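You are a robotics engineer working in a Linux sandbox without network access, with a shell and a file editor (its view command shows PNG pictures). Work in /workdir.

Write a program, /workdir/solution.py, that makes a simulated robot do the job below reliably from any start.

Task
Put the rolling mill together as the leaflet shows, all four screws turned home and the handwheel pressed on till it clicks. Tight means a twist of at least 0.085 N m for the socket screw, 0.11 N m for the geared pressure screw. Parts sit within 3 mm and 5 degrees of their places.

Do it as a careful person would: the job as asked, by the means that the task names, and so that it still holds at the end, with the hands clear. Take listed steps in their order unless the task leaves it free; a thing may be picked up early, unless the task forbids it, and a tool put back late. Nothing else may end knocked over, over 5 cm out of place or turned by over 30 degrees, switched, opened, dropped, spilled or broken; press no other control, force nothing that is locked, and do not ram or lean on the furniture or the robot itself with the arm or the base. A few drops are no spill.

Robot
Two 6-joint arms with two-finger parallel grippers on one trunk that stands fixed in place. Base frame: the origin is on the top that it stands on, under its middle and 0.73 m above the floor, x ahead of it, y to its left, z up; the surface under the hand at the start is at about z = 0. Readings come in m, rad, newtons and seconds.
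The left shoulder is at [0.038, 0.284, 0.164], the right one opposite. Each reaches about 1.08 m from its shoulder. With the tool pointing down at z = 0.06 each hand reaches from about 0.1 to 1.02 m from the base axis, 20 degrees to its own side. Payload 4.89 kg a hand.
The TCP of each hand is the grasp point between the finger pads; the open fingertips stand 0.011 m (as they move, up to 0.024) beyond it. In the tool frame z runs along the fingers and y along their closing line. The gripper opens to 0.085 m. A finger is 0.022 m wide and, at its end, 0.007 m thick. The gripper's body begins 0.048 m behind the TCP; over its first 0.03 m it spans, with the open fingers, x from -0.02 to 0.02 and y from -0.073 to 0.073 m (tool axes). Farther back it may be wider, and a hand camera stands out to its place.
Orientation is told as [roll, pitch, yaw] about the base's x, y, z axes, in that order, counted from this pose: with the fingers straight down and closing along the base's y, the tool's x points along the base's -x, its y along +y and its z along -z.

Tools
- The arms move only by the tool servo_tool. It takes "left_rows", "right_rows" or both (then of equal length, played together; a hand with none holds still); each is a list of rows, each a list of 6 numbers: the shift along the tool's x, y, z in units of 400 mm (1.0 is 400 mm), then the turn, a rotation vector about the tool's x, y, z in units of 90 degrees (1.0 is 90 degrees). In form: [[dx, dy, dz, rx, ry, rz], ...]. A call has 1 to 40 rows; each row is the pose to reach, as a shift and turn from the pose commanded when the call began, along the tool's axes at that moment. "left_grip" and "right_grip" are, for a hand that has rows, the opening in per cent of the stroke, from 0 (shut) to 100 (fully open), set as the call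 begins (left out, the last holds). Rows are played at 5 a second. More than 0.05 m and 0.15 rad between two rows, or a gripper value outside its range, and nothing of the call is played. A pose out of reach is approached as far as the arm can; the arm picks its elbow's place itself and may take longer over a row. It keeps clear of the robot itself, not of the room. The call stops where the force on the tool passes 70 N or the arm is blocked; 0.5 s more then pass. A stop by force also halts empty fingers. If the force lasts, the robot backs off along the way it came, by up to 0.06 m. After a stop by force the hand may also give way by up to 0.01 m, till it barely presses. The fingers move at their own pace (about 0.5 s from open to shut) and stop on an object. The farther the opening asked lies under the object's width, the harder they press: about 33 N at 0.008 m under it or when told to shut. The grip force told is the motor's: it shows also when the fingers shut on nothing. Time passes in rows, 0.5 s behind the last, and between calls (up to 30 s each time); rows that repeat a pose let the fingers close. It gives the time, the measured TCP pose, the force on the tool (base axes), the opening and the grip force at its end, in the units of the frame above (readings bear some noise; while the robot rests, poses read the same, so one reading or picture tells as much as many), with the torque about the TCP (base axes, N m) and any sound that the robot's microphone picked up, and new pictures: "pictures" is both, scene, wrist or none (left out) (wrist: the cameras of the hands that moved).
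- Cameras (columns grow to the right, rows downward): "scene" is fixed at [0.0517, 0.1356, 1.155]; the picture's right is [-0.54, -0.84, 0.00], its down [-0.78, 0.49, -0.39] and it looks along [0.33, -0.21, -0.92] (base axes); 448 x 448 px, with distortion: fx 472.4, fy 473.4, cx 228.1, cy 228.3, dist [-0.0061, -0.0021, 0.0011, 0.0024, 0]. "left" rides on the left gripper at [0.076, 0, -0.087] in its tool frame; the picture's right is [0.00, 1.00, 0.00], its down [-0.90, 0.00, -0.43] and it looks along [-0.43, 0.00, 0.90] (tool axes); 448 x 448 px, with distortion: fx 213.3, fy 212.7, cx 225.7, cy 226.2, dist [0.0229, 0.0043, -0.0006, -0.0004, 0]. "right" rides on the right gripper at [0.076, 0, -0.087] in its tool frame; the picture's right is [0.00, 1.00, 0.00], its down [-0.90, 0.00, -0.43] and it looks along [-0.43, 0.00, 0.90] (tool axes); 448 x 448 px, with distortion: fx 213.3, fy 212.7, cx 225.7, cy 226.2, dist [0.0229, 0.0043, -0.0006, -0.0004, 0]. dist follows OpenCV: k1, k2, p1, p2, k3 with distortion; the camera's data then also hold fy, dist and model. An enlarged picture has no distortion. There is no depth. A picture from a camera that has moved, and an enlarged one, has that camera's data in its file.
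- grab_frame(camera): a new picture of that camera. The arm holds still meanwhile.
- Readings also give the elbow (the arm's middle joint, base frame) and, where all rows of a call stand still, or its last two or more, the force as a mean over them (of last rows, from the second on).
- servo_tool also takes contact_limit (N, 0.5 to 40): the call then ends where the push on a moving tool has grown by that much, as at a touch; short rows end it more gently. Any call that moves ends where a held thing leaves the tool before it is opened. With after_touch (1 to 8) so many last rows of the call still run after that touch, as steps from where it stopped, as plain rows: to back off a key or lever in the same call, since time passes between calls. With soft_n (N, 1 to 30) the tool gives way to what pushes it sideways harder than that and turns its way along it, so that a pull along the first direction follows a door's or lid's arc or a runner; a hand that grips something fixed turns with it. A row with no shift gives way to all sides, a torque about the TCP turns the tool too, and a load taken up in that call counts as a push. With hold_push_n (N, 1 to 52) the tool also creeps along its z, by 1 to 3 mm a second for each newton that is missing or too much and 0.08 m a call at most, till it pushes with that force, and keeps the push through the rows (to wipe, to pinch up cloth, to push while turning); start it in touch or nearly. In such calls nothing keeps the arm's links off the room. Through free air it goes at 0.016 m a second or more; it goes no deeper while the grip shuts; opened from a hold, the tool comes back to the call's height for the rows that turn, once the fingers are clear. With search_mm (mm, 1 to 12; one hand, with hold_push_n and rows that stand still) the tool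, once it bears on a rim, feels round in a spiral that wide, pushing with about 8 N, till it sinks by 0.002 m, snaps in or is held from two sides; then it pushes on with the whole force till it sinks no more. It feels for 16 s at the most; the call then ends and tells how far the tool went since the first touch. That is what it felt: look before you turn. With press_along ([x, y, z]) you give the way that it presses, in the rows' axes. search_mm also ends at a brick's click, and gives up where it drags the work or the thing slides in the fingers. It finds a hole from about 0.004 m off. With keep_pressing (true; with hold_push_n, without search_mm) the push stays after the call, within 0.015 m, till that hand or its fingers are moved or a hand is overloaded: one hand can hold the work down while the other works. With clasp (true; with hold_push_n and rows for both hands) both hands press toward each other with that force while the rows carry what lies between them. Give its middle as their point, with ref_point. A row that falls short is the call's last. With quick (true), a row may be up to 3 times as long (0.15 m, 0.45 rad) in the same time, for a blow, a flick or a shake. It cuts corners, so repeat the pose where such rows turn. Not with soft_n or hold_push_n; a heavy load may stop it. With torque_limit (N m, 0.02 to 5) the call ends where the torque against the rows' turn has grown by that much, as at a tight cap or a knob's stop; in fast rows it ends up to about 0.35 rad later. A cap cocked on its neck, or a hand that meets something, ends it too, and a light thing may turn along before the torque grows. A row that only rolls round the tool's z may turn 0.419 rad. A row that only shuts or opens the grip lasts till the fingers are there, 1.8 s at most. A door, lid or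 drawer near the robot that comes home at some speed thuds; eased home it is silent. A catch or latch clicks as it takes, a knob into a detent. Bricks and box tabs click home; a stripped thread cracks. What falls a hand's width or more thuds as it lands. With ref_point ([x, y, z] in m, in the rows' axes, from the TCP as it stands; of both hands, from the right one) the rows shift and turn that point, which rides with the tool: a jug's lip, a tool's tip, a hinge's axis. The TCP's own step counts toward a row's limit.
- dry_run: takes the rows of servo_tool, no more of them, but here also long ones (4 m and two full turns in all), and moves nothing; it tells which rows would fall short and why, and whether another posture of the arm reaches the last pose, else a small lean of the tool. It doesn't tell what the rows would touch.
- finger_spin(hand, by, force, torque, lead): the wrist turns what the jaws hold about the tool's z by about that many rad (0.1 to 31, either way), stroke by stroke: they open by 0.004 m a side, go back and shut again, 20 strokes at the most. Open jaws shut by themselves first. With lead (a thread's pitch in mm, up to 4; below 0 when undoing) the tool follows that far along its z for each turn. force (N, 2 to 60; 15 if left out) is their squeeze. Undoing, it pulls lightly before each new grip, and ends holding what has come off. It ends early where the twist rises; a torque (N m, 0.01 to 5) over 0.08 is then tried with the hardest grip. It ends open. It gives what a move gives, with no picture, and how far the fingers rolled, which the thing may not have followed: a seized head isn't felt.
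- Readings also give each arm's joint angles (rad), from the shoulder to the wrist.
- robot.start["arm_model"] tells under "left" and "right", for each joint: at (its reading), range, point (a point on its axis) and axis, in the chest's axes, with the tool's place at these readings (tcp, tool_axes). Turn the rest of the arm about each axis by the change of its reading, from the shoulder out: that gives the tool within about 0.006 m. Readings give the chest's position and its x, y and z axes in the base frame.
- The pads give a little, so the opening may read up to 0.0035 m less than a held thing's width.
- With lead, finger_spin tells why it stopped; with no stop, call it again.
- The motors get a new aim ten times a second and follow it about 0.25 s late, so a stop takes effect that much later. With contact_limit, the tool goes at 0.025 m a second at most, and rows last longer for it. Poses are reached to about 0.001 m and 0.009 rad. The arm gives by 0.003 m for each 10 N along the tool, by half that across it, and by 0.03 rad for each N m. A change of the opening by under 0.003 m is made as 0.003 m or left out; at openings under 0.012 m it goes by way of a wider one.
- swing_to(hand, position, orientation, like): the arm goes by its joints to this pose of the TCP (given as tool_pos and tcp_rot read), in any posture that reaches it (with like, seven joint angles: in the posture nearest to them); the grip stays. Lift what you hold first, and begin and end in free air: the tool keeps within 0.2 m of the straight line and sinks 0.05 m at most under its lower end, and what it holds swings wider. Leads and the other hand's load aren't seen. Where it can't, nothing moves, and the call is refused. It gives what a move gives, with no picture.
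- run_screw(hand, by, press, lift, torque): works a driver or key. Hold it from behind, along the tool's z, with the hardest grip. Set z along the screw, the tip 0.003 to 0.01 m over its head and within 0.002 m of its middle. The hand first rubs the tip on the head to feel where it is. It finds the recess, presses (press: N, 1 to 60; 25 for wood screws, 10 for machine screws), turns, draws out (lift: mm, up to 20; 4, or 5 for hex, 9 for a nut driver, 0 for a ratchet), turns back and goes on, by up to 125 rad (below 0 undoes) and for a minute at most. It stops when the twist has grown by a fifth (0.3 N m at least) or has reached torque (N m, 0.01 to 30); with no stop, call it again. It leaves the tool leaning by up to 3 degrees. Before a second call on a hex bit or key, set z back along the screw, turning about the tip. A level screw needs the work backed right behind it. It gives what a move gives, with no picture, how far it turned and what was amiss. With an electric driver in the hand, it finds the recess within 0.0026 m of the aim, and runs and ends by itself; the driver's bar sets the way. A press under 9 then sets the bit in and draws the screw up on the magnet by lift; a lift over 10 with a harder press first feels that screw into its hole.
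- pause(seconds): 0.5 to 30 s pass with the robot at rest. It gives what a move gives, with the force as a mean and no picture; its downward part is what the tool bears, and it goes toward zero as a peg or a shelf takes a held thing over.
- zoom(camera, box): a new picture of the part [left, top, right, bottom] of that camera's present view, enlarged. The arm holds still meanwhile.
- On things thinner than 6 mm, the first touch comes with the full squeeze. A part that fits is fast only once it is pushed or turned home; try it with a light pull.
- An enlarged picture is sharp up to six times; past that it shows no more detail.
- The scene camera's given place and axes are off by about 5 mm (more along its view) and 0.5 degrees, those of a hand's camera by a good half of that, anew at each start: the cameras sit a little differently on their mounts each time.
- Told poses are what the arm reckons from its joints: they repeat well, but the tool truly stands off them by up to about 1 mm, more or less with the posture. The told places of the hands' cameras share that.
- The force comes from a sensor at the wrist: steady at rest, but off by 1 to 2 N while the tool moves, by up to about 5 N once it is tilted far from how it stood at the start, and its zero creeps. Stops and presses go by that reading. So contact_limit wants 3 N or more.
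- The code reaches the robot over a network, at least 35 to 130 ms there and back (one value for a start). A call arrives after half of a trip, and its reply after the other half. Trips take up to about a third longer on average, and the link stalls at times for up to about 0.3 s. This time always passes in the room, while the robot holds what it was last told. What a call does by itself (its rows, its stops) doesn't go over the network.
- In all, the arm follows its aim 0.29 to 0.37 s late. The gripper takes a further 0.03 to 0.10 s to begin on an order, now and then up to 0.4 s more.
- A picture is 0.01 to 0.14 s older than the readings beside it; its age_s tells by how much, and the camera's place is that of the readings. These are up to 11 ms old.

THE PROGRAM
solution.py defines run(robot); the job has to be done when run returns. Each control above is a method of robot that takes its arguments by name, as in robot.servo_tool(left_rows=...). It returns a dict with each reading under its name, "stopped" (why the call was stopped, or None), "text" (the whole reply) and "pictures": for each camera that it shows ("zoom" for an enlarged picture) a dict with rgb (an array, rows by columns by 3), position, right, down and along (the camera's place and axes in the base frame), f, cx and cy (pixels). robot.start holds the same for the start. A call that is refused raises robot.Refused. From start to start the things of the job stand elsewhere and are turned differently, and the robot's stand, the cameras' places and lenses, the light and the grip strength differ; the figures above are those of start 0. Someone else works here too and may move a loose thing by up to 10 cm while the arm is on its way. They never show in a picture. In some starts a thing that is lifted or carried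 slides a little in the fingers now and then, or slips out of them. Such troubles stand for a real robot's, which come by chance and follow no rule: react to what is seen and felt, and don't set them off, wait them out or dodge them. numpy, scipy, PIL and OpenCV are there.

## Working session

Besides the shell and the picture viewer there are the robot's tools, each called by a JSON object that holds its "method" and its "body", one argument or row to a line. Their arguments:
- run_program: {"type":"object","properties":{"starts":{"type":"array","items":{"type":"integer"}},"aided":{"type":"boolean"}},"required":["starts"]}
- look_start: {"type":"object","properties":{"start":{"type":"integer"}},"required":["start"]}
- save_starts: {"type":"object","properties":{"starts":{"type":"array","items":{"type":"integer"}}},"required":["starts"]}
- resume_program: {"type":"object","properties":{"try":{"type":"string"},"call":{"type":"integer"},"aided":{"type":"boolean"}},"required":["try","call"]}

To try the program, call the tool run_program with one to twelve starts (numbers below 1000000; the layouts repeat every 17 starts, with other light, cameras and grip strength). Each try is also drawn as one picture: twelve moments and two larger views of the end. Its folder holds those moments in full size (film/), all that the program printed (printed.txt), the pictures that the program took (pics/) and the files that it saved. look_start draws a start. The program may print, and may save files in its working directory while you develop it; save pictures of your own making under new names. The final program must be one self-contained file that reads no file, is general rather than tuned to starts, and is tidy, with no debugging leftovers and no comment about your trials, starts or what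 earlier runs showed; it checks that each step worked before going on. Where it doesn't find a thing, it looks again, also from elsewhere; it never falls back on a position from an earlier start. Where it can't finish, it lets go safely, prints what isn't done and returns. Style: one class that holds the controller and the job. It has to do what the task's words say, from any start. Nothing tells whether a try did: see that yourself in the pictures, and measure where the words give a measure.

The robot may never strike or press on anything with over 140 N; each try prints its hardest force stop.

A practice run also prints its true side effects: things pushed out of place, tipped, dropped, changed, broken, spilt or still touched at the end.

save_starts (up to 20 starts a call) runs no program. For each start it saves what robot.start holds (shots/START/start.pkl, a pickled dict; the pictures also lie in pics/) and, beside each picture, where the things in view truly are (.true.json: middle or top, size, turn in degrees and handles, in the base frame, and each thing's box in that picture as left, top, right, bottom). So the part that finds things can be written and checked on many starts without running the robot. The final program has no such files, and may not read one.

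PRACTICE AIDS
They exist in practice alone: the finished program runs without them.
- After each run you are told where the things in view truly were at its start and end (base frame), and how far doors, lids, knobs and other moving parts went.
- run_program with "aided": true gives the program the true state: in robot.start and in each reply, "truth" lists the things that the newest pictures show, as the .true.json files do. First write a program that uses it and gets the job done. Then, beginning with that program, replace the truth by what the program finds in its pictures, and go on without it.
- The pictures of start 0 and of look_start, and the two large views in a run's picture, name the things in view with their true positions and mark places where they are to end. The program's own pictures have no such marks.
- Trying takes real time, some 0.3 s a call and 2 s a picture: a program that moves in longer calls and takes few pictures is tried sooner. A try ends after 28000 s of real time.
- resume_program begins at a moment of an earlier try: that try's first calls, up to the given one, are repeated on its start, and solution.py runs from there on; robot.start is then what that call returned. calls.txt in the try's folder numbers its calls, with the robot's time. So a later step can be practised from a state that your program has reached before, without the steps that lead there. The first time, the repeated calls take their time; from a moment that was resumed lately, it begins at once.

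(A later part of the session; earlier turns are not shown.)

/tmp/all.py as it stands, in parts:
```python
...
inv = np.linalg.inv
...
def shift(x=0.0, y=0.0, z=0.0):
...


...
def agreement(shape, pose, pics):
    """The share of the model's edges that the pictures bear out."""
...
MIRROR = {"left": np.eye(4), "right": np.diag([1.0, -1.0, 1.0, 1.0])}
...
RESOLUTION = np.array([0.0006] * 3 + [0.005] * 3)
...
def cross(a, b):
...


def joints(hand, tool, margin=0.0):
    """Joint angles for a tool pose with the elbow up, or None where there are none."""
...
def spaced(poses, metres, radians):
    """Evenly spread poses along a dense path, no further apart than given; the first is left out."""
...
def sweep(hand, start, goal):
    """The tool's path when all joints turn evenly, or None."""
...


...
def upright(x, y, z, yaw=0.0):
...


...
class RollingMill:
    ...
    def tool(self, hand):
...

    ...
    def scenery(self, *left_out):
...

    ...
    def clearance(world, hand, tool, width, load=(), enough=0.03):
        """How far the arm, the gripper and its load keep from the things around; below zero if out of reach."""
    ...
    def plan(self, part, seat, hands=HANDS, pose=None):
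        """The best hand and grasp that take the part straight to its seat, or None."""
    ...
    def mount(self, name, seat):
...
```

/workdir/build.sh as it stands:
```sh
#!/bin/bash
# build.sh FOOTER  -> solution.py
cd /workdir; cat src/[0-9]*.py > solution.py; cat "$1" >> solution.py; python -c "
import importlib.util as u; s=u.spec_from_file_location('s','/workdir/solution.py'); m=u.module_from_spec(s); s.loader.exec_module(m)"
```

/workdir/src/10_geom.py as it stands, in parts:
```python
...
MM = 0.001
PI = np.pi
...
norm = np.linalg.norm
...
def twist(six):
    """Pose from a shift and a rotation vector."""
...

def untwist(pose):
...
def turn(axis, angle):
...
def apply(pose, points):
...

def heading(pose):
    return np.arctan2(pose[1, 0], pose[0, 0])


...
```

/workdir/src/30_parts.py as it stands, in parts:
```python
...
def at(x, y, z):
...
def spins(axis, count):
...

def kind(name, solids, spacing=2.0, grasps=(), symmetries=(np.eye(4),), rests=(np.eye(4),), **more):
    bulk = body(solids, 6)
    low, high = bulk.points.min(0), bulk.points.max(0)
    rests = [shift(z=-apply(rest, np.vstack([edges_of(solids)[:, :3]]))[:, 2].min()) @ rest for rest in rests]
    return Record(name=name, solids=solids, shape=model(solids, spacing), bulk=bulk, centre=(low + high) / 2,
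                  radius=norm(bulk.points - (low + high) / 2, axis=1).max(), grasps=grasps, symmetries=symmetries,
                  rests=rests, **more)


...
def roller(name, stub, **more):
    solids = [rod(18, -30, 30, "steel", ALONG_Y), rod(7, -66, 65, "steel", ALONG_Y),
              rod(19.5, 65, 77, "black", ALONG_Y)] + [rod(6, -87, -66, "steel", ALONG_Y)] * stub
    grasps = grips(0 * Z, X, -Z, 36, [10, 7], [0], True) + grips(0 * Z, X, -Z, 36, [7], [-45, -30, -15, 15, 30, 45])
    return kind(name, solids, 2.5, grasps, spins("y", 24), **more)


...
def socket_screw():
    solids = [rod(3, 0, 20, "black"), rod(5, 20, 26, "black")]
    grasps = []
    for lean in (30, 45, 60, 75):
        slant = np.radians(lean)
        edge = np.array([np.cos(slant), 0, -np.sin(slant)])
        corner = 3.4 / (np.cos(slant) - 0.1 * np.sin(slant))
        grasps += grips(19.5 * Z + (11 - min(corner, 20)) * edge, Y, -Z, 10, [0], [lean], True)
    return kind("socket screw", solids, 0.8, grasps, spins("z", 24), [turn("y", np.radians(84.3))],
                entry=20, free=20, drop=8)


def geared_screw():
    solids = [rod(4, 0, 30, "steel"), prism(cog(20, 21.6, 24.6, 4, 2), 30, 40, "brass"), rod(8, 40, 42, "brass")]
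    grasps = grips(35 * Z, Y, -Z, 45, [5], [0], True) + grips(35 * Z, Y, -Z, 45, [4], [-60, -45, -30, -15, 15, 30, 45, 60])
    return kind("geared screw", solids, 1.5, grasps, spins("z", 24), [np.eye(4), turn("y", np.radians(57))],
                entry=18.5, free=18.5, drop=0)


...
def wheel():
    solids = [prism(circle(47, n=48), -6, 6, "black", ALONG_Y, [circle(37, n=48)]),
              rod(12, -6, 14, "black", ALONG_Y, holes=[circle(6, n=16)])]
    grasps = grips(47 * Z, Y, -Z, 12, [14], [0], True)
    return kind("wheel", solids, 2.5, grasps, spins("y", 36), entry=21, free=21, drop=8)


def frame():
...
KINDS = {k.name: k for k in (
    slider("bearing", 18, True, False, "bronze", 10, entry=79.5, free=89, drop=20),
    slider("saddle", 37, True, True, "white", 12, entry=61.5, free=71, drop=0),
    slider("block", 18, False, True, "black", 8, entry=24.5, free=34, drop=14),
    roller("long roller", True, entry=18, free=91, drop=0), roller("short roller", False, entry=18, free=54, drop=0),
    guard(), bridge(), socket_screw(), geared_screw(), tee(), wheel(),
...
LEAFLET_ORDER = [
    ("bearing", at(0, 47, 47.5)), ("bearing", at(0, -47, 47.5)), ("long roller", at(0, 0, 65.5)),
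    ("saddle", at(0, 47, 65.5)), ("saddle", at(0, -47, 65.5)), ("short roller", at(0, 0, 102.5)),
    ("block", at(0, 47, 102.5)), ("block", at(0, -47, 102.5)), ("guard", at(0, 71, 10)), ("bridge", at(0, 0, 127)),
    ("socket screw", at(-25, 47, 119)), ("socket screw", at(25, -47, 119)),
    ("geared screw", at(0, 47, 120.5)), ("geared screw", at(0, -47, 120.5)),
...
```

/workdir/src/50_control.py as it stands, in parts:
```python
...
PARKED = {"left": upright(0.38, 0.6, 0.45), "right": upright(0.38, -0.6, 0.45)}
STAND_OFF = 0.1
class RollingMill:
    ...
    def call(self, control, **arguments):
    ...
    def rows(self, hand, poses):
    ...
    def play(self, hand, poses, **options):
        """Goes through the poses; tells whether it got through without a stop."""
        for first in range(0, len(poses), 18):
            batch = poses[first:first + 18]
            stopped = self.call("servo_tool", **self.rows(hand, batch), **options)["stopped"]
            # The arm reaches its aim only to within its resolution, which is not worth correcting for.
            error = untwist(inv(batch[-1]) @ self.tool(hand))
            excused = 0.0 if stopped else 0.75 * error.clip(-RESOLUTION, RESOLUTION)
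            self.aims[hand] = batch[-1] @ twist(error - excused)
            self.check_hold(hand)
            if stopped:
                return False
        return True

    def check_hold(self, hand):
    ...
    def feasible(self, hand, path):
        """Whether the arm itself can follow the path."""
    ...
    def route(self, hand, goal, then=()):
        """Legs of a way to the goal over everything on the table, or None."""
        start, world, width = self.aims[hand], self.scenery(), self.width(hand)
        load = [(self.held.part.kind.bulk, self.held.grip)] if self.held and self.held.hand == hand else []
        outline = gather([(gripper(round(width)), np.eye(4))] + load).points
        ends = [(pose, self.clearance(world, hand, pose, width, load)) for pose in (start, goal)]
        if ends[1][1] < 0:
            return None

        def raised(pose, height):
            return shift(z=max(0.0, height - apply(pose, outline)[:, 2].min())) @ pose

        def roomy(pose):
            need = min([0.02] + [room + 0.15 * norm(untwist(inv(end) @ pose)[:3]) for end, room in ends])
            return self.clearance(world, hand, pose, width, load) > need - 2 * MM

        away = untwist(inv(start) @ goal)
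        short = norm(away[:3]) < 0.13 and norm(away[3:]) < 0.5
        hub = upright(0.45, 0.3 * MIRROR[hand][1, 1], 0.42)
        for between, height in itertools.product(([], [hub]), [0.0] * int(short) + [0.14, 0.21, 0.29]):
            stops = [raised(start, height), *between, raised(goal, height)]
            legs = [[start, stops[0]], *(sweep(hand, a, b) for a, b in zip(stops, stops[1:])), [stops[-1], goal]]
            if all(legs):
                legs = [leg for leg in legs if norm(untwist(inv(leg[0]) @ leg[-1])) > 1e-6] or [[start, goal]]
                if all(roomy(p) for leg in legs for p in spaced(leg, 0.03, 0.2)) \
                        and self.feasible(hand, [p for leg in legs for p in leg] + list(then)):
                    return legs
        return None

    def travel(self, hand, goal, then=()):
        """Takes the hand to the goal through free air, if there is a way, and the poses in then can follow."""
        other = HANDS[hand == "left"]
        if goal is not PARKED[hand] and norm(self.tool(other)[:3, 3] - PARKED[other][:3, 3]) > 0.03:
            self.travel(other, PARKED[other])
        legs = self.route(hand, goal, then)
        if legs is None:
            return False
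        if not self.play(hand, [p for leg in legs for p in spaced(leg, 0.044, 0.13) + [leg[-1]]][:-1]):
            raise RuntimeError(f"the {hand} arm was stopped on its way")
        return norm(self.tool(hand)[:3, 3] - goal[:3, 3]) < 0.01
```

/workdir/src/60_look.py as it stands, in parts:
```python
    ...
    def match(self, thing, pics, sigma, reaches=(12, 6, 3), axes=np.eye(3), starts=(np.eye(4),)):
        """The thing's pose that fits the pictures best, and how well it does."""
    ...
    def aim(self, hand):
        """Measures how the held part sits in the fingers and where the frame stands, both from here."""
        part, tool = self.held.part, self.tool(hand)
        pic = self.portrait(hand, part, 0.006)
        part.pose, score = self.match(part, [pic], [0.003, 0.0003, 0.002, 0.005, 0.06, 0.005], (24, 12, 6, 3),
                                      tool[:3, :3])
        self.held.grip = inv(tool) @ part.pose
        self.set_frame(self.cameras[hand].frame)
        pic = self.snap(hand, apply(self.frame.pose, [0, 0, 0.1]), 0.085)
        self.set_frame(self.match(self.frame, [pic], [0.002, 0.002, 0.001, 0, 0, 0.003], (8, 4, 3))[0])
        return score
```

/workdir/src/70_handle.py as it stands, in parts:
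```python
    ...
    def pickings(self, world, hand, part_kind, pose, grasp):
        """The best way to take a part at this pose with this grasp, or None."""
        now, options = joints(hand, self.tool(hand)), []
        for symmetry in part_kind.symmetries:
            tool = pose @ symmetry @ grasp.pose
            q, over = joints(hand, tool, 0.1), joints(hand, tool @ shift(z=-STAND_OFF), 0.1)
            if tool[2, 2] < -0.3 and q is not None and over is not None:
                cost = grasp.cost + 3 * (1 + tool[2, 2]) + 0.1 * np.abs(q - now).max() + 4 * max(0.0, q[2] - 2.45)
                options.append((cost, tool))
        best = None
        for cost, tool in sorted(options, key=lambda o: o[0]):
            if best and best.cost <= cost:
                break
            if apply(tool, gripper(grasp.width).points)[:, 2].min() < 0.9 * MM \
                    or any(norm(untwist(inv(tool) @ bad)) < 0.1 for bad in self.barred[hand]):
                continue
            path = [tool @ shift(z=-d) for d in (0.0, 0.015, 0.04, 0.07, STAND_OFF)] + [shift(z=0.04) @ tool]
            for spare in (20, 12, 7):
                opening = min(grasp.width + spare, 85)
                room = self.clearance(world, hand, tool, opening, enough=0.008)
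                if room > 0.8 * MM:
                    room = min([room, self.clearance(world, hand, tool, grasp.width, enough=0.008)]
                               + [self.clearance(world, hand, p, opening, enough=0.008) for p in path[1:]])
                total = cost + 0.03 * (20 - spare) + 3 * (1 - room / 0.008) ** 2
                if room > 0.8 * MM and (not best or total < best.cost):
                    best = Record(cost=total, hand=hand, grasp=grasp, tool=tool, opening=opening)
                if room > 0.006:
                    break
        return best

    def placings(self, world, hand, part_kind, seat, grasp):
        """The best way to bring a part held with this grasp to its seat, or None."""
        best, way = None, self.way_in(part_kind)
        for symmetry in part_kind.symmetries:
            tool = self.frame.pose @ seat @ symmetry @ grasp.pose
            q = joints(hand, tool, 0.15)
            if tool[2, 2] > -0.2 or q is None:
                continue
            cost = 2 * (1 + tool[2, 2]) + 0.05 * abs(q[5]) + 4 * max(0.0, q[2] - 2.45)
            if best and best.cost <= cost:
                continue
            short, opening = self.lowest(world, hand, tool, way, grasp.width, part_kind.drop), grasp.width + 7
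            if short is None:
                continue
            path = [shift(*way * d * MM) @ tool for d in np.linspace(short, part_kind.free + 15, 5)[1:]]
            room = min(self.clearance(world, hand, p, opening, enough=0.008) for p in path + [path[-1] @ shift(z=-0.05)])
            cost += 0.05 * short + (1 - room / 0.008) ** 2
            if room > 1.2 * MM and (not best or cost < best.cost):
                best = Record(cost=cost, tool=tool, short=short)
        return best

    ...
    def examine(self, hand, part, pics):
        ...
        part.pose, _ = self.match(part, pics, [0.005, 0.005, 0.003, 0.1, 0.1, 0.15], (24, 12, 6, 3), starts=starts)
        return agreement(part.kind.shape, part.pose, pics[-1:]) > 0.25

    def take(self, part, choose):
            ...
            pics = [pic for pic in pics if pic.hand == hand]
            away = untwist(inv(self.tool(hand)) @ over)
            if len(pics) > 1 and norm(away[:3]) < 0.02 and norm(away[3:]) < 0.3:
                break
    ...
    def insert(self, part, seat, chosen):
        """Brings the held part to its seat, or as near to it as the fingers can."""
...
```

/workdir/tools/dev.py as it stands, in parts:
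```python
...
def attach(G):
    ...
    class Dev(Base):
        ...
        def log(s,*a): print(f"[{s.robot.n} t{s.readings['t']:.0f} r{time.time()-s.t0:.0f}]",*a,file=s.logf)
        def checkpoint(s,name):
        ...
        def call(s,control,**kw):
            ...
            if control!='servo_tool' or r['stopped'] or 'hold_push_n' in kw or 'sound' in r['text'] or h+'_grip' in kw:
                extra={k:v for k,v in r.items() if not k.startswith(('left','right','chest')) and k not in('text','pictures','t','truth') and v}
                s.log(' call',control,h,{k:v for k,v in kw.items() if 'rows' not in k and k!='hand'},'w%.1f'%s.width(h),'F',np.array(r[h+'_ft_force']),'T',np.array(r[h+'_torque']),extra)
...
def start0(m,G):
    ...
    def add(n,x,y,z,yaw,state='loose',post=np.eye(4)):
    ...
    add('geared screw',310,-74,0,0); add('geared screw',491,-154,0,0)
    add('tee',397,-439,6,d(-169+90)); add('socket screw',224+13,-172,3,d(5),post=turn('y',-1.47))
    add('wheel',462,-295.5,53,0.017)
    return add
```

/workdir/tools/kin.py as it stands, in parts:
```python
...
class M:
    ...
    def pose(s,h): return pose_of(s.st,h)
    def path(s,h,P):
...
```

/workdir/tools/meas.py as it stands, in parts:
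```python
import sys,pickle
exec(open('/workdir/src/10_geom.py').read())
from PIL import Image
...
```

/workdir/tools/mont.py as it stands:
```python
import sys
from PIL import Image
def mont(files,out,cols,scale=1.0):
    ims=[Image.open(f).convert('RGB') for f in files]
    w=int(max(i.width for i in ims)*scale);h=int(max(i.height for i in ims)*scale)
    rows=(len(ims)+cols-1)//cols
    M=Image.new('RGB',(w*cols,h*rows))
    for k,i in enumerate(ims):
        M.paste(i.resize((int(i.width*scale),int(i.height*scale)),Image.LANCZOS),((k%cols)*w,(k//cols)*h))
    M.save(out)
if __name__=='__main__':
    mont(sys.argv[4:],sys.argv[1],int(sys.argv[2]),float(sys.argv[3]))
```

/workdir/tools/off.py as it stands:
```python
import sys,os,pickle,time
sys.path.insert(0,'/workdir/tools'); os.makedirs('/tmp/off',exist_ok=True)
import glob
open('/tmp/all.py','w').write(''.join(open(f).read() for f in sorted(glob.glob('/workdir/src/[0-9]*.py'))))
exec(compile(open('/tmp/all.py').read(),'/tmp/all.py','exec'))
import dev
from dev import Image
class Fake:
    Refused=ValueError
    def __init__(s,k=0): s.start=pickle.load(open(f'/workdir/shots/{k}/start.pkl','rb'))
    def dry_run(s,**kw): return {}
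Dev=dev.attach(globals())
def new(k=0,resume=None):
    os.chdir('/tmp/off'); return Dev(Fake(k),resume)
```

{"method": "run_program", "body": {
  "starts": [0]
}}

```text
start 0: the program ran to its end; ended at 265 s after 204 calls; force stops 0; side effects: mill pad1 is still touched; picture: runs/011_start0/film.png
truly, at the start (base frame, m): bronze bearing middle [0.157, -0.01, 0.009], turned -71.0 degrees; bronze bearing middle [0.642, 0.243, 0.009], turned 86.0 degrees; white nylon saddle middle [0.504, 0.103, 0.019], turned -78.0 degrees; white nylon saddle middle [0.551, 0.254, 0.019], turned 110.0 degrees; black pressure block middle [0.248, 0.007, 0.009], turned 166.0 degrees; black pressure block middle [0.476, -0.03, 0.009], turned -135.0 degrees; long roller middle [0.278, 0.149, 0.031], turned -177.0 degrees; short roller middle [0.349, 0.164, 0.031], turned -177.0 degrees; red gear guard middle [0.456, 0.237, 0.059], turned 13.0 degrees; blue bridge middle [0.197, -0.094, 0.02], turned 166.0 degrees; geared tee handle middle [0.397, -0.439, 0.027], turned -169.0 degrees; socket screw middle [0.224, -0.173, 0.004], turned -175.0 degrees; geared pressure screw middle [0.31, -0.074, 0.021], turned -76.0 degrees; geared pressure screw middle [0.491, -0.154, 0.021], turned 51.0 degrees; black handwheel middle [0.462, -0.292, 0.053], turned 1.0 degrees; yellow hex key middle [0.464, -0.438, 0.064], turned -89.0 degrees
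truly, at the end (base frame, m): bronze bearing middle [0.378, -0.127, 0.057], turned -90.0 degrees; bronze bearing middle [0.378, -0.032, 0.057], turned 90.0 degrees; white nylon saddle middle [0.378, -0.127, 0.085], turned -90.0 degrees; white nylon saddle middle [0.378, -0.033, 0.085], turned 90.0 degrees; black pressure block middle [0.378, -0.033, 0.112], turned 90.0 degrees; black pressure block middle [0.475, -0.03, 0.048], turned -135.0 degrees; long roller middle [0.378, -0.084, 0.066], turned -180.0 degrees; short roller middle [0.378, -0.075, 0.103], turned -180.0 degrees; red gear guard middle [0.456, 0.237, 0.059], turned 13.0 degrees; blue bridge middle [0.197, -0.094, 0.02], turned 166.0 degrees; geared tee handle middle [0.397, -0.439, 0.027], turned -169.0 degrees; socket screw middle [0.389, -0.324, 0.01], turned -174.0 degrees; socket screw middle [0.224, -0.173, 0.004], turned -175.0 degrees; geared pressure screw middle [0.31, -0.074, 0.021], turned -76.0 degrees; geared pressure screw middle [0.491, -0.154, 0.021], turned 51.0 degrees; black handwheel middle [0.462, -0.292, 0.053], turned 1.0 degrees
failed
```

```bash
cd /workdir; cat $(ls -d runs/* | tail -1)/log.txt | grep -v -e "travel.*True" -e "glide.*None True" -e "glide.* 10 True" -e "glide.* 6 True" -e "_grip': [1-9]" | cut -c1-220
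```

```text
[0 t0 r0] CHECKPOINT 0
[21 t24 r30] calib left 6 [ 1.05 -0.54 -1.55 -0.2   0.08 -0.06] frame [377.88 -80.54   0.65   0.01  -0.     0.09] [0.57 0.62 0.67 0.59 0.58 0.61]
[22 t26 r32]  travel left [648.98 342.76 170.84] False err 
[22 t26 r32]  travel left [635.02 143.24 170.84] False err 
[25 t30 r37]  match bearing 1 score 0.63 at [642.31 243.04   9.37] moved [ 0.31  0.04  0.37  0.24  0.02 -0.23]
[28 t31 r39]  match bearing 2 score 0.59 at [642.35 242.88   9.18] moved [ 0.04 -0.16 -0.19  0.11 -0.07  0.03]
[28 t31 r39] grip bearing left cost 0.21 open 51 tool z [ 0.    0.01 -1.  ] at [642.34 242.75  31.02]
[32 t39 r47]  call servo_tool left {'left_grip': 0.0} w30.8 F [0.2 0.1 0.7] T [-0.02 -0.01  0.  ] {}
[36 t45 r59]  match bearing 1 score 0.53 at [376.87 -33.44 161.11] moved [-0.15 -0.7  -0.63  0.06 -0.2  -0.2 ]
[37 t45 r60]  match frame 1 score 0.60 at [377.99 -65.58  68.21] moved [ 0.14 -0.03  0.07  0.   -0.   -0.08]
[40 t50 r66]  glide 7.8 5 True err [-0.12  0.31  0.   -0.11  0.24  0.21] F [-0.1 -0.2 -0.8]
[41 t53 r73]  glide 68.5 8 True err [-0.11  0.3  -0.1  -0.05 -0.05  0.03] F [ 2.7 -1.7 -0.4]
[42 t54 r75]  glide 3.1 5 True err [-0.01  0.2   0.3  -0.05  0.12  0.09] F [ 0.7 -0.3 -0.8]
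[42 t54 r75] inserted bearing left 2.6958499426583935
[45 t58 r79] CHECKPOINT 1
[53 t69 r89]  match bearing 2 score 0.66 at [157.48 -10.1    8.4 ] moved [ 0.48 -0.1  -0.6   0.02  0.03 -0.15]
[53 t69 r89] grip bearing left cost 1.57 open 38 tool z [-0.  0. -1.] at [157.49 -10.11  30.24]
[58 t76 r95]  call servo_tool left {'left_grip': 0.0} w30.8 F [0.5 0.1 0.7] T [0.01 0.06 0.  ] {}
[62 t82 r105]  match bearing 1 score 0.54 at [ 377.86 -127.9   163.44] moved [ 0.12 -0.6  -1.64 -0.02 -0.27 -0.12]
[63 t82 r106]  match frame 1 score 0.56 at [377.94 -65.29  68.43] moved [ 0.09  0.26  0.29  0.   -0.   -0.  ]
[66 t86 r112]  glide 7.0 5 True err [ 0.14 -0.3  -0.12  0.21  0.27  0.25] F [ 0.2  0.5 -0.6]
[67 t90 r117]  glide 68.6 8 True err [-0.15  0.19 -0.12  0.21  0.27  0.25] F [ 0.6  0.4 -0.3]
[68 t91 r119]  glide 3.1 5 True err [-0.05 -0.21  0.58 -0.3   0.04 -0.27] F [ 0.  -0.3 -1. ]
[68 t91 r119] inserted bearing left 2.4158555026348707
[71 t95 r124] CHECKPOINT 2
[78 t101 r132]  match long roller 2 score 0.66 at [277.23 148.79  30.76] moved [-0.52 -0.22 -0.24  0.32  0.04  0.13]
[78 t101 r132] grip long roller left cost 0.39 open 56 tool z [-0.    0.01 -1.  ] at [276.97 153.71  43.07]
[82 t109 r139]  call servo_tool left {'left_grip': 0.0} w35.6 F [ 0.3 -0.2  0. ] T [ 0.05 -0.01 -0.02] {}
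[86 t113 r145]  match long roller 1 score 0.52 at [378.11 -87.54 170.92] moved [-0.99 -0.22  0.45  0.01 -1.17  0.03]
[87 t113 r146]  match frame 1 score 0.55 at [378.13 -65.77  68.35] moved [ 0.28 -0.22  0.2   0.   -0.    0.01]
[90 t120 r154]  glide 7.4 5 True err [-0.43  0.33 -0.47  0.01 -0.06 -0.15] F [-0.1 -0.1 -6.2]
[91 t122 r156]  glide 10.5 8 True err [ 0.46 -0.07  0.15  0.01 -0.06 -0.15] F [ 0.1 -0.1 -6.3]
[92 t123 r158]  glide 4.4 5 True err [ 0.68  0.03 -0.95  0.01 -0.29 -0.09] F [-0.5  0.3 -3.9]
[92 t123 r158] inserted long roller left -0.5334386899990761
[95 t127 r162] CHECKPOINT 3
[103 t136 r170]  match saddle 2 score 0.56 at [551.74 253.99  18.67] moved [ 0.74 -0.01  0.17  0.06  0.09 -0.33]
[103 t136 r170] grip saddle left cost 0.06 open 51 tool z [-0.  0. -1.] at [551.79 253.97  48.01]
[107 t143 r176]  call servo_tool left {'left_grip': 0.0} w30.8 F [0.6 0.4 0.1] T [-0.08  0.08  0.01] {}
[111 t149 r188]  match saddle 1 score 0.55 at [377.28 -34.02 171.94] moved [ 0.22 -0.66 -0.77 -0.06 -0.05 -0.18]
[112 t149 r189]  match frame 1 score 0.61 at [378.07 -65.8   68.05] moved [ 0.22 -0.25 -0.09  0.   -0.   -0.04]
[115 t154 r196]  glide 8.0 5 True err [ 0.4   0.11 -0.68  0.06  0.13  0.16] F [0.6 0.  0.1]
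[116 t157 r201]  glide 54.2 8 True err [-0.4   0.31  0.02 -0.05  0.13  0.16] F [-0.1  0.8  0.5]
[117 t158 r205]  call servo_tool left {'contact_limit': 5} w30.8 F [0.1 1.  0.9] T [-0.04 -0.01  0.03] {'stopped': "stopped in row 5 (left hand): the force on the tool changed by as much as was asked; the commanded pose 
[117 t158 r205]  glide 4.5 5 False err [-0.2   0.11 -2.48 -0.05  0.13  0.16] F [0.1 1.  0.9]
[117 t158 r205] inserted saddle left 0.9787504752156228
[120 t163 r209] CHECKPOINT 4
[127 t167 r215]  match saddle 2 score 0.56 at [504.6  102.59  18.3 ] moved [ 0.6  -0.41 -0.2   0.12  0.08 -0.43]
[127 t167 r215] grip saddle left cost 0.07 open 51 tool z [-0.  0. -1.] at [504.64 102.53  47.64]
[131 t175 r223]  call servo_tool left {'left_grip': 0.0} w31.2 F [-0.2 -0.5  3. ] T [-0.01  0.04  0.01] {}
[135 t179 r232]  match saddle 1 score 0.53 at [ 378.47 -128.36  171.85] moved [-0.98 -0.41 -1.55  0.09  0.09 -0.47]
[136 t179 r233]  match frame 1 score 0.56 at [377.82 -65.33  68.33] moved [-0.03  0.22  0.19  0.   -0.   -0.01]
[139 t184 r241]  glide 7.8 5 True err [ 0.11 -0.13  0.78  0.1  -0.03  0.01] F [ 0.4 -0.3  0.1]
[140 t187 r246]  glide 52.7 8 True err [ 0.11 -0.44 -0.42  0.1  -0.15  0.01] F [ 0.4  0.4 -0.1]
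[141 t188 r250]  call servo_tool left {'contact_limit': 5} w31.2 F [0.3 0.2 0.5] T [-0.03  0.04  0.01] {'stopped': "stopped in row 5 (left hand): the force on the tool changed by as much as was asked; the commanded pose 
[141 t188 r250]  glide 4.9 5 False err [-0.   -0.13 -2.62  0.1  -0.03 -0.1 ] F [0.3 0.2 0.5]
[141 t188 r250] inserted saddle left 1.1240135793002513
[144 t193 r254] CHECKPOINT 5
[151 t199 r262]  match short roller 2 score 0.52 at [348.88 163.54  30.79] moved [-0.35  0.05 -0.21  0.51 -1.58  0.12]
[151 t199 r263] grip short roller left cost 0.16 open 56 tool z [ 0.03  0.01 -1.  ] at [348.82 157.94  43.02]
[155 t206 r269]  call servo_tool left {'left_grip': 0.0} w35.6 F [ 2.1 -1.1  0.6] T [-0.08  0.03  0.01] {}
[159 t210 r276]  match short roller 1 score 0.54 at [376.75 -74.76 172.56] moved [-0.49  0.09 -0.42  0.   -0.12  0.02]
[160 t210 r277]  match frame 1 score 0.59 at [377.79 -65.2   68.38] moved [-0.06  0.35  0.24  0.   -0.   -0.04]
[163 t216 r282]  glide 7.3 5 True err [ 0.7  -0.01  0.24  0.11 -0.21  0.18] F [ 0.5 -0.1 -6.3]
[164 t217 r284]  glide 9.8 8 True err [-0.1   0.89 -0.36  0.11 -0.21  0.18] F [ 0.7  0.1 -6.2]
[165 t219 r286]  glide 4.9 5 True err [-0.1  -0.01 -1.46 -0.06 -0.44  0.06] F [ 0.1  0.5 -2. ]
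[165 t219 r286] inserted short roller left -0.036249034918580635
[168 t224 r290] CHECKPOINT 6
[175 t229 r297]  match block 2 score 0.60 at [247.17   6.    11.1 ] moved [-0.83 -1.    2.1  -0.27  0.23 -0.28]
[175 t229 r297] grip block left cost 0.67 open 51 tool z [-0. -0. -1.] at [247.27   6.12  34.94]
[179 t235 r304]  call servo_tool left {'left_grip': 0.0} w30.8 F [0.  0.2 1. ] T [-0.01  0.05  0.02] {}
[183 t240 r315]  match block 1 score 0.66 at [379.05 -34.07 159.59] moved [-0.7  -0.34  2.12  0.01  0.18 -0.07]
[184 t240 r316]  match frame 1 score 0.61 at [377.94 -65.57  68.05] moved [ 0.08 -0.02 -0.1   0.   -0.   -0.05]
[187 t245 r323]  glide 7.6 5 True err [ 0.05 -0.16 -0.63 -0.1   0.21  0.14] F [ 1.6 -0.2 -0.7]
[188 t246 r324]  glide 5.1 8 True err [ 0.15 -0.36  0.27 -0.1   0.1   0.14] F [ 0.5  0.1 -0.7]
[189 t247 r326]  glide 2.8 5 True err [ 0.25 -0.16  0.17 -0.1   0.1   0.14] F [ 1.  -0.2 -0.8]
[189 t247 r326] inserted block left 11.829852724861817
[192 t252 r330] CHECKPOINT 7
[199 t257 r337]  match block 2 score 0.71 at [476.36 -30.55   8.76] moved [ 0.36 -0.55 -0.24  0.55  0.02 -0.35]
[199 t257 r337] grip block left cost 0.56 open 51 tool z [-0.    0.01 -1.  ] at [476.37 -30.78  32.6 ]
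[203 t264 r345]  call servo_tool left {'left_grip': 0.0} w30.8 F [-0.3  0.5  0.4] T [-0.07 -0.03  0.01] {}
[204 t265 r347]  travel left [ 377.97 -127.56  185.48] False err 
Traceback (most recent call last):
  File "solution.py", line 1083, in run
    m.mount(name, seat)
    ~~~~~~~^^^^^^^^^^^^
  File "solution.py", line 1062, in mount
    left = self.insert(part, seat, chosen)
  File "/workdir/tools/dev.py", line 80, in insert
    r=super().insert(part,seat,c); s.log('inserted',part.kind.name,'left',r); return r
  File "solution.py", line 1034, in insert
    raise RuntimeError(f"no way to the seat of the {part_kind.name}")
RuntimeError: no way to the seat of the block
```

```bash
cd /workdir; R=$(ls -d runs/* | tail -1); grep -m1 "stopped in row" $R/log.txt | cut -c120-600; python tools/mont.py v/a.png 4 0.8 $R/v/0175* $R/v/0183* $R/v/0184* $R/v/0151* $R/v/0159* $R/v/0135*
cat > /tmp/t2.py <<'E'
exec(open('/workdir/tools/off.py').read())
m=new(0,None); m.__dict__.update(pickle.load(open('/dev/null','rb')) if 0 else {})
m=new(0,'/workdir/runs/011_start0/ck_7.pkl')
part=[t for t in m.things if t.kind.name=='block' and t.state=='loose'][0]; seat=LEAFLET_ORDER[7][1]
p=m.plan(part,seat,['left']); W=m.scenery(part); L=[(part.kind.bulk,inv(p.tool)@part.pose)]
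print(p.tool[:3,0],[round(m.clearance(W,'left',shift(z=z)@p.tool,31,L)*1000,1) for z in (0.04,0.07,0.1,0.15,0.2,0.25)])
print(p.place.tool[:3,0],[round(m.clearance(W,'left',shift(z=z)@p.place.tool,31,L)*1000,1) for z in (0.049,0.07,0.1,0.15,0.2,0.25)])
print(joints('left',p.tool),joints('left',p.place.tool))
E
python /tmp/t2.py
```

```text
pped in row 5 (left hand): the force on the tool changed by as much as was asked; the commanded pose now lies on the row's line, as far along as the tool got", 'stopped in row 5 (left hand)': "the force on the tool changed by as much as was asked; the commanded pose now lies on the row's line, as far along as the tool got"}
[-0.71  0.71  0.  ] [np.float64(15.4), np.float64(17.5), np.float64(27.2), 30.0, 30.0, 30.0]
[-1. -0. -0.] [np.float64(18.8), 30.0, 30.0, 30.0, 30.0, 30.0]
[ 0.6   0.5   1.79  2.3   1.57 -0.18] [0.83 0.41 1.63 2.04 1.57 0.83]
```

View /workdir/v/a.png

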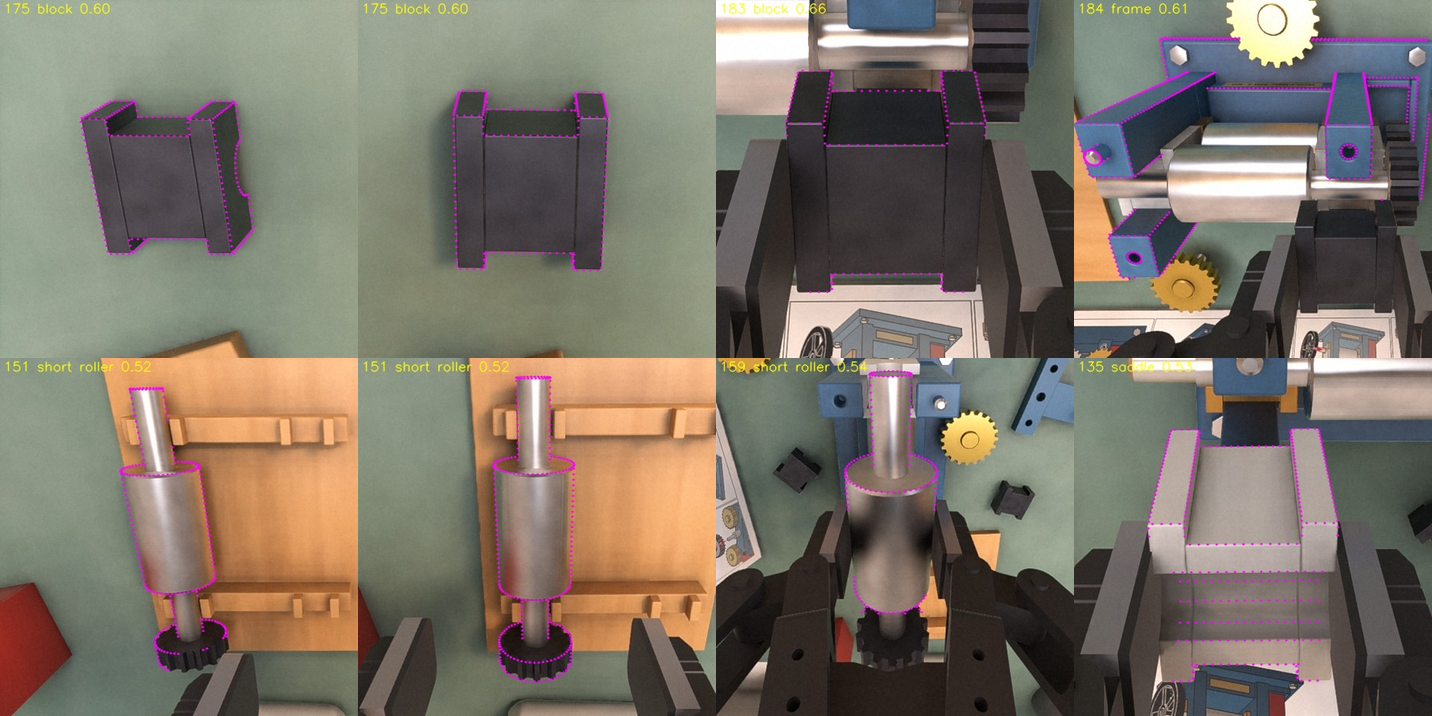

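```bash
cd /workdir; python - <<'E'
s=open('src/50_control.py').read()
a=s.index("            stopped = self.call("); b=s.index("            self.check_hold(hand)")
s=s[:a]+'''            stopped = self.call("servo_tool", **self.rows(hand, batch), **options)["stopped"]
            aim, tool = batch[-1], self.tool(hand)
            if stopped:
                aim = min(spaced([self.aims[hand]] + batch, 0.0005, 0.005), key=lambda p: apart(p, tool))
            # The arm reaches its aim only to within its resolution, which is not worth correcting for.
            error = untwist(inv(aim) @ tool)
            self.aims[hand] = aim @ twist(error - 0.75 * error.clip(-RESOLUTION, RESOLUTION))
'''+s[b:]
a=s.index("        ends = [(pose,"); b=s.index("        return None\n\n    def travel")
s=s[:a]+'''
        def room(pose):
            return self.clearance(world, hand, pose, width, load)

        def raised(pose, height):
            return shift(z=max(0.0, height - apply(pose, outline)[:, 2].min())) @ pose

        def clear(leg, most):
            need = max(min(most, room(leg[0]), room(leg[-1])) - 2 * MM, min(room(start), 0.0) - MM)
            return all(room(pose) > need for pose in spaced(leg, 0.02, 0.2))

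        hub = upright(0.45, 0.3 * MIRROR[hand][1, 1], 0.42)
        heights = [0.0] * int(apart(start, goal) < 0.15) + [0.14, 0.21, 0.29]
        for between, height in itertools.product(([], [hub]), heights if room(goal) > 0 else []):
            stops = [raised(start, height), *between, raised(goal, height)]
            across = [sweep(hand, a, b) for a, b in zip(stops, stops[1:])]
            if not all(across) or (0 < height < 0.29 and min(map(room, stops)) < 0.012):
                continue
            up, down = [start, stops[0]], [stops[-1], goal]
            if clear(up, 0.006) and clear(down, 0.006) and all(clear(leg, 0.02) for leg in across):
                legs = [leg for leg in [up, *across, down] if apart(leg[0], leg[-1]) > 1e-5] or [[start, goal]]
                if self.feasible(hand, [pose for leg in legs for pose in leg] + list(then)):
                    return legs
'''+s[b:]
s=s.replace("norm(self.tool(other)[:3, 3] - PARKED[other][:3, 3]) > 0.03","apart(self.tool(other), PARKED[other]) > 0.03")
s=s.replace("return norm(self.tool(hand)[:3, 3] - goal[:3, 3]) < 0.01","return apart(self.tool(hand), goal) < 0.015")
open('src/50_control.py','w').write(s)

s=open('src/10_geom.py').read()
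s=s.replace('''def heading(''','''def apart(a, b):
    """One number for how far two poses differ; a radian counts as 0.1 m."""
    cosine = (np.trace(a[:3, :3].T @ b[:3, :3]) - 1) / 2
    return norm(a[:3, 3] - b[:3, 3]) + 0.1 * np.arccos(min(max(cosine, -1.0), 1.0))


def heading(''')
open('src/10_geom.py','w').write(s)

s=open('src/30_parts.py').read()
s=s.replace("rests=(np.eye(4),), **more):","rests=(np.eye(4),), axis=None, **more):").replace("rests=rests, **more)","rests=rests, axis=axis, **more)")
s=s.replace('grasps, spins("y", 24), **more)','grasps, spins("y", 24), axis="y", **more)')
s=s.replace('''np.radians(84.3))],
                entry=20''','''np.radians(84.3))], "z",
                entry=20''').replace('''np.radians(57))],
                entry=18.5''','''np.radians(57))], "z",
                entry=18.5''').replace('spins("y", 36), entry','spins("y", 36), axis="y", entry')
s+='''def levelled(part_kind, pose):
    """A round part's pose, turned about its axis so that one of the other axes lies level."""
    up = pose[2, :3]
    if part_kind.axis is None or abs(up["xyz".index(part_kind.axis)]) > 0.999:
        return pose
    return pose @ (turn("z", np.arctan2(up[1], up[0])) if part_kind.axis == "z" else turn("y", np.arctan2(up[0], up[2])))


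def settled(part_kind, pose, table):
    """The pose laid exactly flat on the table or the board, if it nearly is so; else None."""
    for rest, symmetry in itertools.product(part_kind.rests, part_kind.symmetries):
        now = levelled(part_kind, pose) @ symmetry
        lean = cross(now[:3, :3] @ rest[2, :3], Z)
        if norm(lean) < 0.045 and now[2, :3] @ rest[2, :3] > 0:
            pivot = shift(*apply(pose, part_kind.centre))
            flat = pivot @ twist([0, 0, 0, *lean]) @ inv(pivot)
            height = (flat @ now)[2, 3] - rest[2, 3] - table
            for support in (0.0, 6 * MM):
                if abs(height - support) < 3 * MM:
                    return shift(z=support - height) @ flat @ pose
    return None


'''
open('src/30_parts.py','w').write(s)

s=open('src/60_look.py').read()
s=s.replace("[0.003, 0.0003, 0.002, 0.005, 0.06, 0.005]","[0.003, 0.001, 0.002, 0.005, 0.06, 0.005]")
open('src/60_look.py','w').write(s)

s=open('src/70_handle.py').read()
s=s.replace("tool = pose @ symmetry @ grasp.pose\n            q, over = joints(hand, tool, 0.1), joints(hand, tool @ shift(z=-STAND_OFF), 0.1)\n            if tool[2, 2] < -0.3 and q is not None and over is not None:",
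"tool = pose @ symmetry @ grasp.pose\n            q = joints(hand, tool, 0.1) if tool[2, 2] < -0.3 else None\n            if q is not None and joints(hand, tool @ shift(z=-STAND_OFF), 0.1) is not None:")
s=s.replace("now, options = joints(hand, self.tool(hand)), []","now, pose, options = joints(hand, self.tool(hand)), levelled(part_kind, pose), []")
s=s.replace("any(norm(untwist(inv(tool) @ bad)) < 0.1 for","any(apart(tool, bad) < 0.02 for")
s=s.replace("cost = 2 * (1 + tool[2, 2]) + 0.05 * abs(q[5]) + 4 * max(0.0, q[2] - 2.45)","cost = 2 * (1 + tool[2, 2]) - tool[2, 0] + 0.05 * abs(q[5]) + 0.3 * abs(q[4] - PI / 2) \\\n                + 0.3 * max(0.0, q[3] - 2.5) + 4 * max(0.0, q[2] - 2.45)")
s=s.replace('''        return agreement(part.kind.shape, part.pose, pics[-1:]) > 0.25
''','''        flat = settled(part.kind, part.pose, self.cameras[hand].frame[2, 3])
        if flat is not None:
            part.pose = flat
            part.pose, _ = self.match(part, pics[-1:], [0.002, 0.002, 0, 0, 0, 0.03], (6, 3))
        return agreement(part.kind.shape, part.pose, pics[-1:]) > 0.25
''')
s=s.replace('''            away = untwist(inv(self.tool(hand)) @ over)
            if len(pics) > 1 and norm(away[:3]) < 0.02 and norm(away[3:]) < 0.3:''','''            if len(pics) > 1 and apart(self.tool(hand), over) < 0.04:''')
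open('src/70_handle.py','w').write(s)

s=open('tools/dev.py').read()
a=s.index("    add('tee',397"); b=s.index("    add('wheel',462")
s=s[:a]+"    add('tee',397,-439,6,d(-169+90)); add('socket screw',216,-162.5,3,d(-60),post=turn('y',1.47)); add('socket screw',384.5,-336,9,d(69.6),post=turn('y',1.47))\n"+s[b:]
s=s.replace("and k not in('text','pictures','t','truth') and v}","and k not in('text','pictures','t','truth') and not k.startswith('stopped in') and v}\n                if 'as much as was asked' in str(r['stopped']): extra['stopped']='touch'")
open('tools/dev.py','w').write(s)
E
cat > foot/a.py <<'E'


def run(robot):
    import sys, traceback
    sys.path.insert(0, '/workdir/tools')
    import dev
    m = dev.attach(globals())(robot, '/workdir/runs/011_start0/ck_7.pkl')
    m.things = [t for t in m.things if t.kind.name != 'socket screw']
    for x, y, z, a in ((216, -162.5, 3, -60), (384.5, -336, 9, 69.6)):
        m.things.append(Record(kind=KINDS['socket screw'], pose=at(x, y, z) @ turn('z', np.radians(a)) @ turn('y', 1.47), state='loose'))
    try:
        for k, (name, seat) in list(enumerate(LEAFLET_ORDER))[7:11]:
            m.checkpoint(k)
            m.mount(name, seat)
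        m.checkpoint(k + 1)
    except Exception:
        traceback.print_exc(file=m.logf); print('failed')
E
./build.sh foot/a.py
cat > lg.sh <<'E'
#!/bin/bash
# condensed log of the newest run (or $1)
R=${1:-$(ls -d /workdir/runs/* | tail -1)}; grep -v -e "travel.*True" -e "glide.*None True" -e "glide.* 10 True" -e "glide.* 6 True" -e "_grip': [1-9]" -e "'stopped': 'touch'" $R/log.txt | cut -c1-${2:-230}
E
chmod +x lg.sh
```

```text
(no output)
```

{"method": "resume_program", "body": {
  "try": "011_start0",
  "call": 192
}}

```text
start 0: the program ran to its end; ended at 418 s after 135 calls; force stops 0; side effects: none; picture: runs/012_start0/film.png
truly, at the start (base frame, m): bronze bearing middle [0.157, -0.01, 0.009], turned -71.0 degrees; bronze bearing middle [0.642, 0.243, 0.009], turned 86.0 degrees; white nylon saddle middle [0.504, 0.103, 0.019], turned -78.0 degrees; white nylon saddle middle [0.551, 0.254, 0.019], turned 110.0 degrees; black pressure block middle [0.248, 0.007, 0.009], turned 166.0 degrees; black pressure block middle [0.476, -0.03, 0.009], turned -135.0 degrees; long roller middle [0.278, 0.149, 0.031], turned -177.0 degrees; short roller middle [0.349, 0.164, 0.031], turned -177.0 degrees; red gear guard middle [0.456, 0.237, 0.059], turned 13.0 degrees; blue bridge middle [0.197, -0.094, 0.02], turned 166.0 degrees; geared tee handle middle [0.397, -0.439, 0.027], turned -169.0 degrees; socket screw middle [0.224, -0.173, 0.004], turned -175.0 degrees; geared pressure screw middle [0.31, -0.074, 0.021], turned -76.0 degrees; geared pressure screw middle [0.491, -0.154, 0.021], turned 51.0 degrees; black handwheel middle [0.462, -0.292, 0.053], turned 1.0 degrees; yellow hex key middle [0.464, -0.438, 0.064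], turned -89.0 degrees
truly, at the end (base frame, m): bronze bearing middle [0.378, -0.127, 0.057], turned -90.0 degrees; bronze bearing middle [0.378, -0.032, 0.057], turned 90.0 degrees; white nylon saddle middle [0.378, -0.127, 0.085], turned -90.0 degrees; white nylon saddle middle [0.378, -0.033, 0.085], turned 90.0 degrees; black pressure block middle [0.378, -0.033, 0.112], turned 90.0 degrees; black pressure block middle [0.378, -0.127, 0.112], turned -90.0 degrees; long roller middle [0.378, -0.084, 0.066], turned -180.0 degrees; short roller middle [0.378, -0.075, 0.103], turned -180.0 degrees; red gear guard middle [0.378, -0.009, 0.071], turned -90.0 degrees; blue bridge middle [0.378, -0.08, 0.147], turned -90.0 degrees; geared tee handle middle [0.397, -0.439, 0.027], turned -169.0 degrees; socket screw middle [0.389, -0.324, 0.01], turned -174.0 degrees; socket screw middle [0.353, -0.033, 0.138], turned 49.0 degrees; geared pressure screw middle [0.31, -0.074, 0.021], turned -76.0 degrees; geared pressure screw middle [0.491, -0.154, 0.021], turned 51.0 degrees; black handwheel middle [0.462, -0.292, 0.053], turned 1.0 degrees
```

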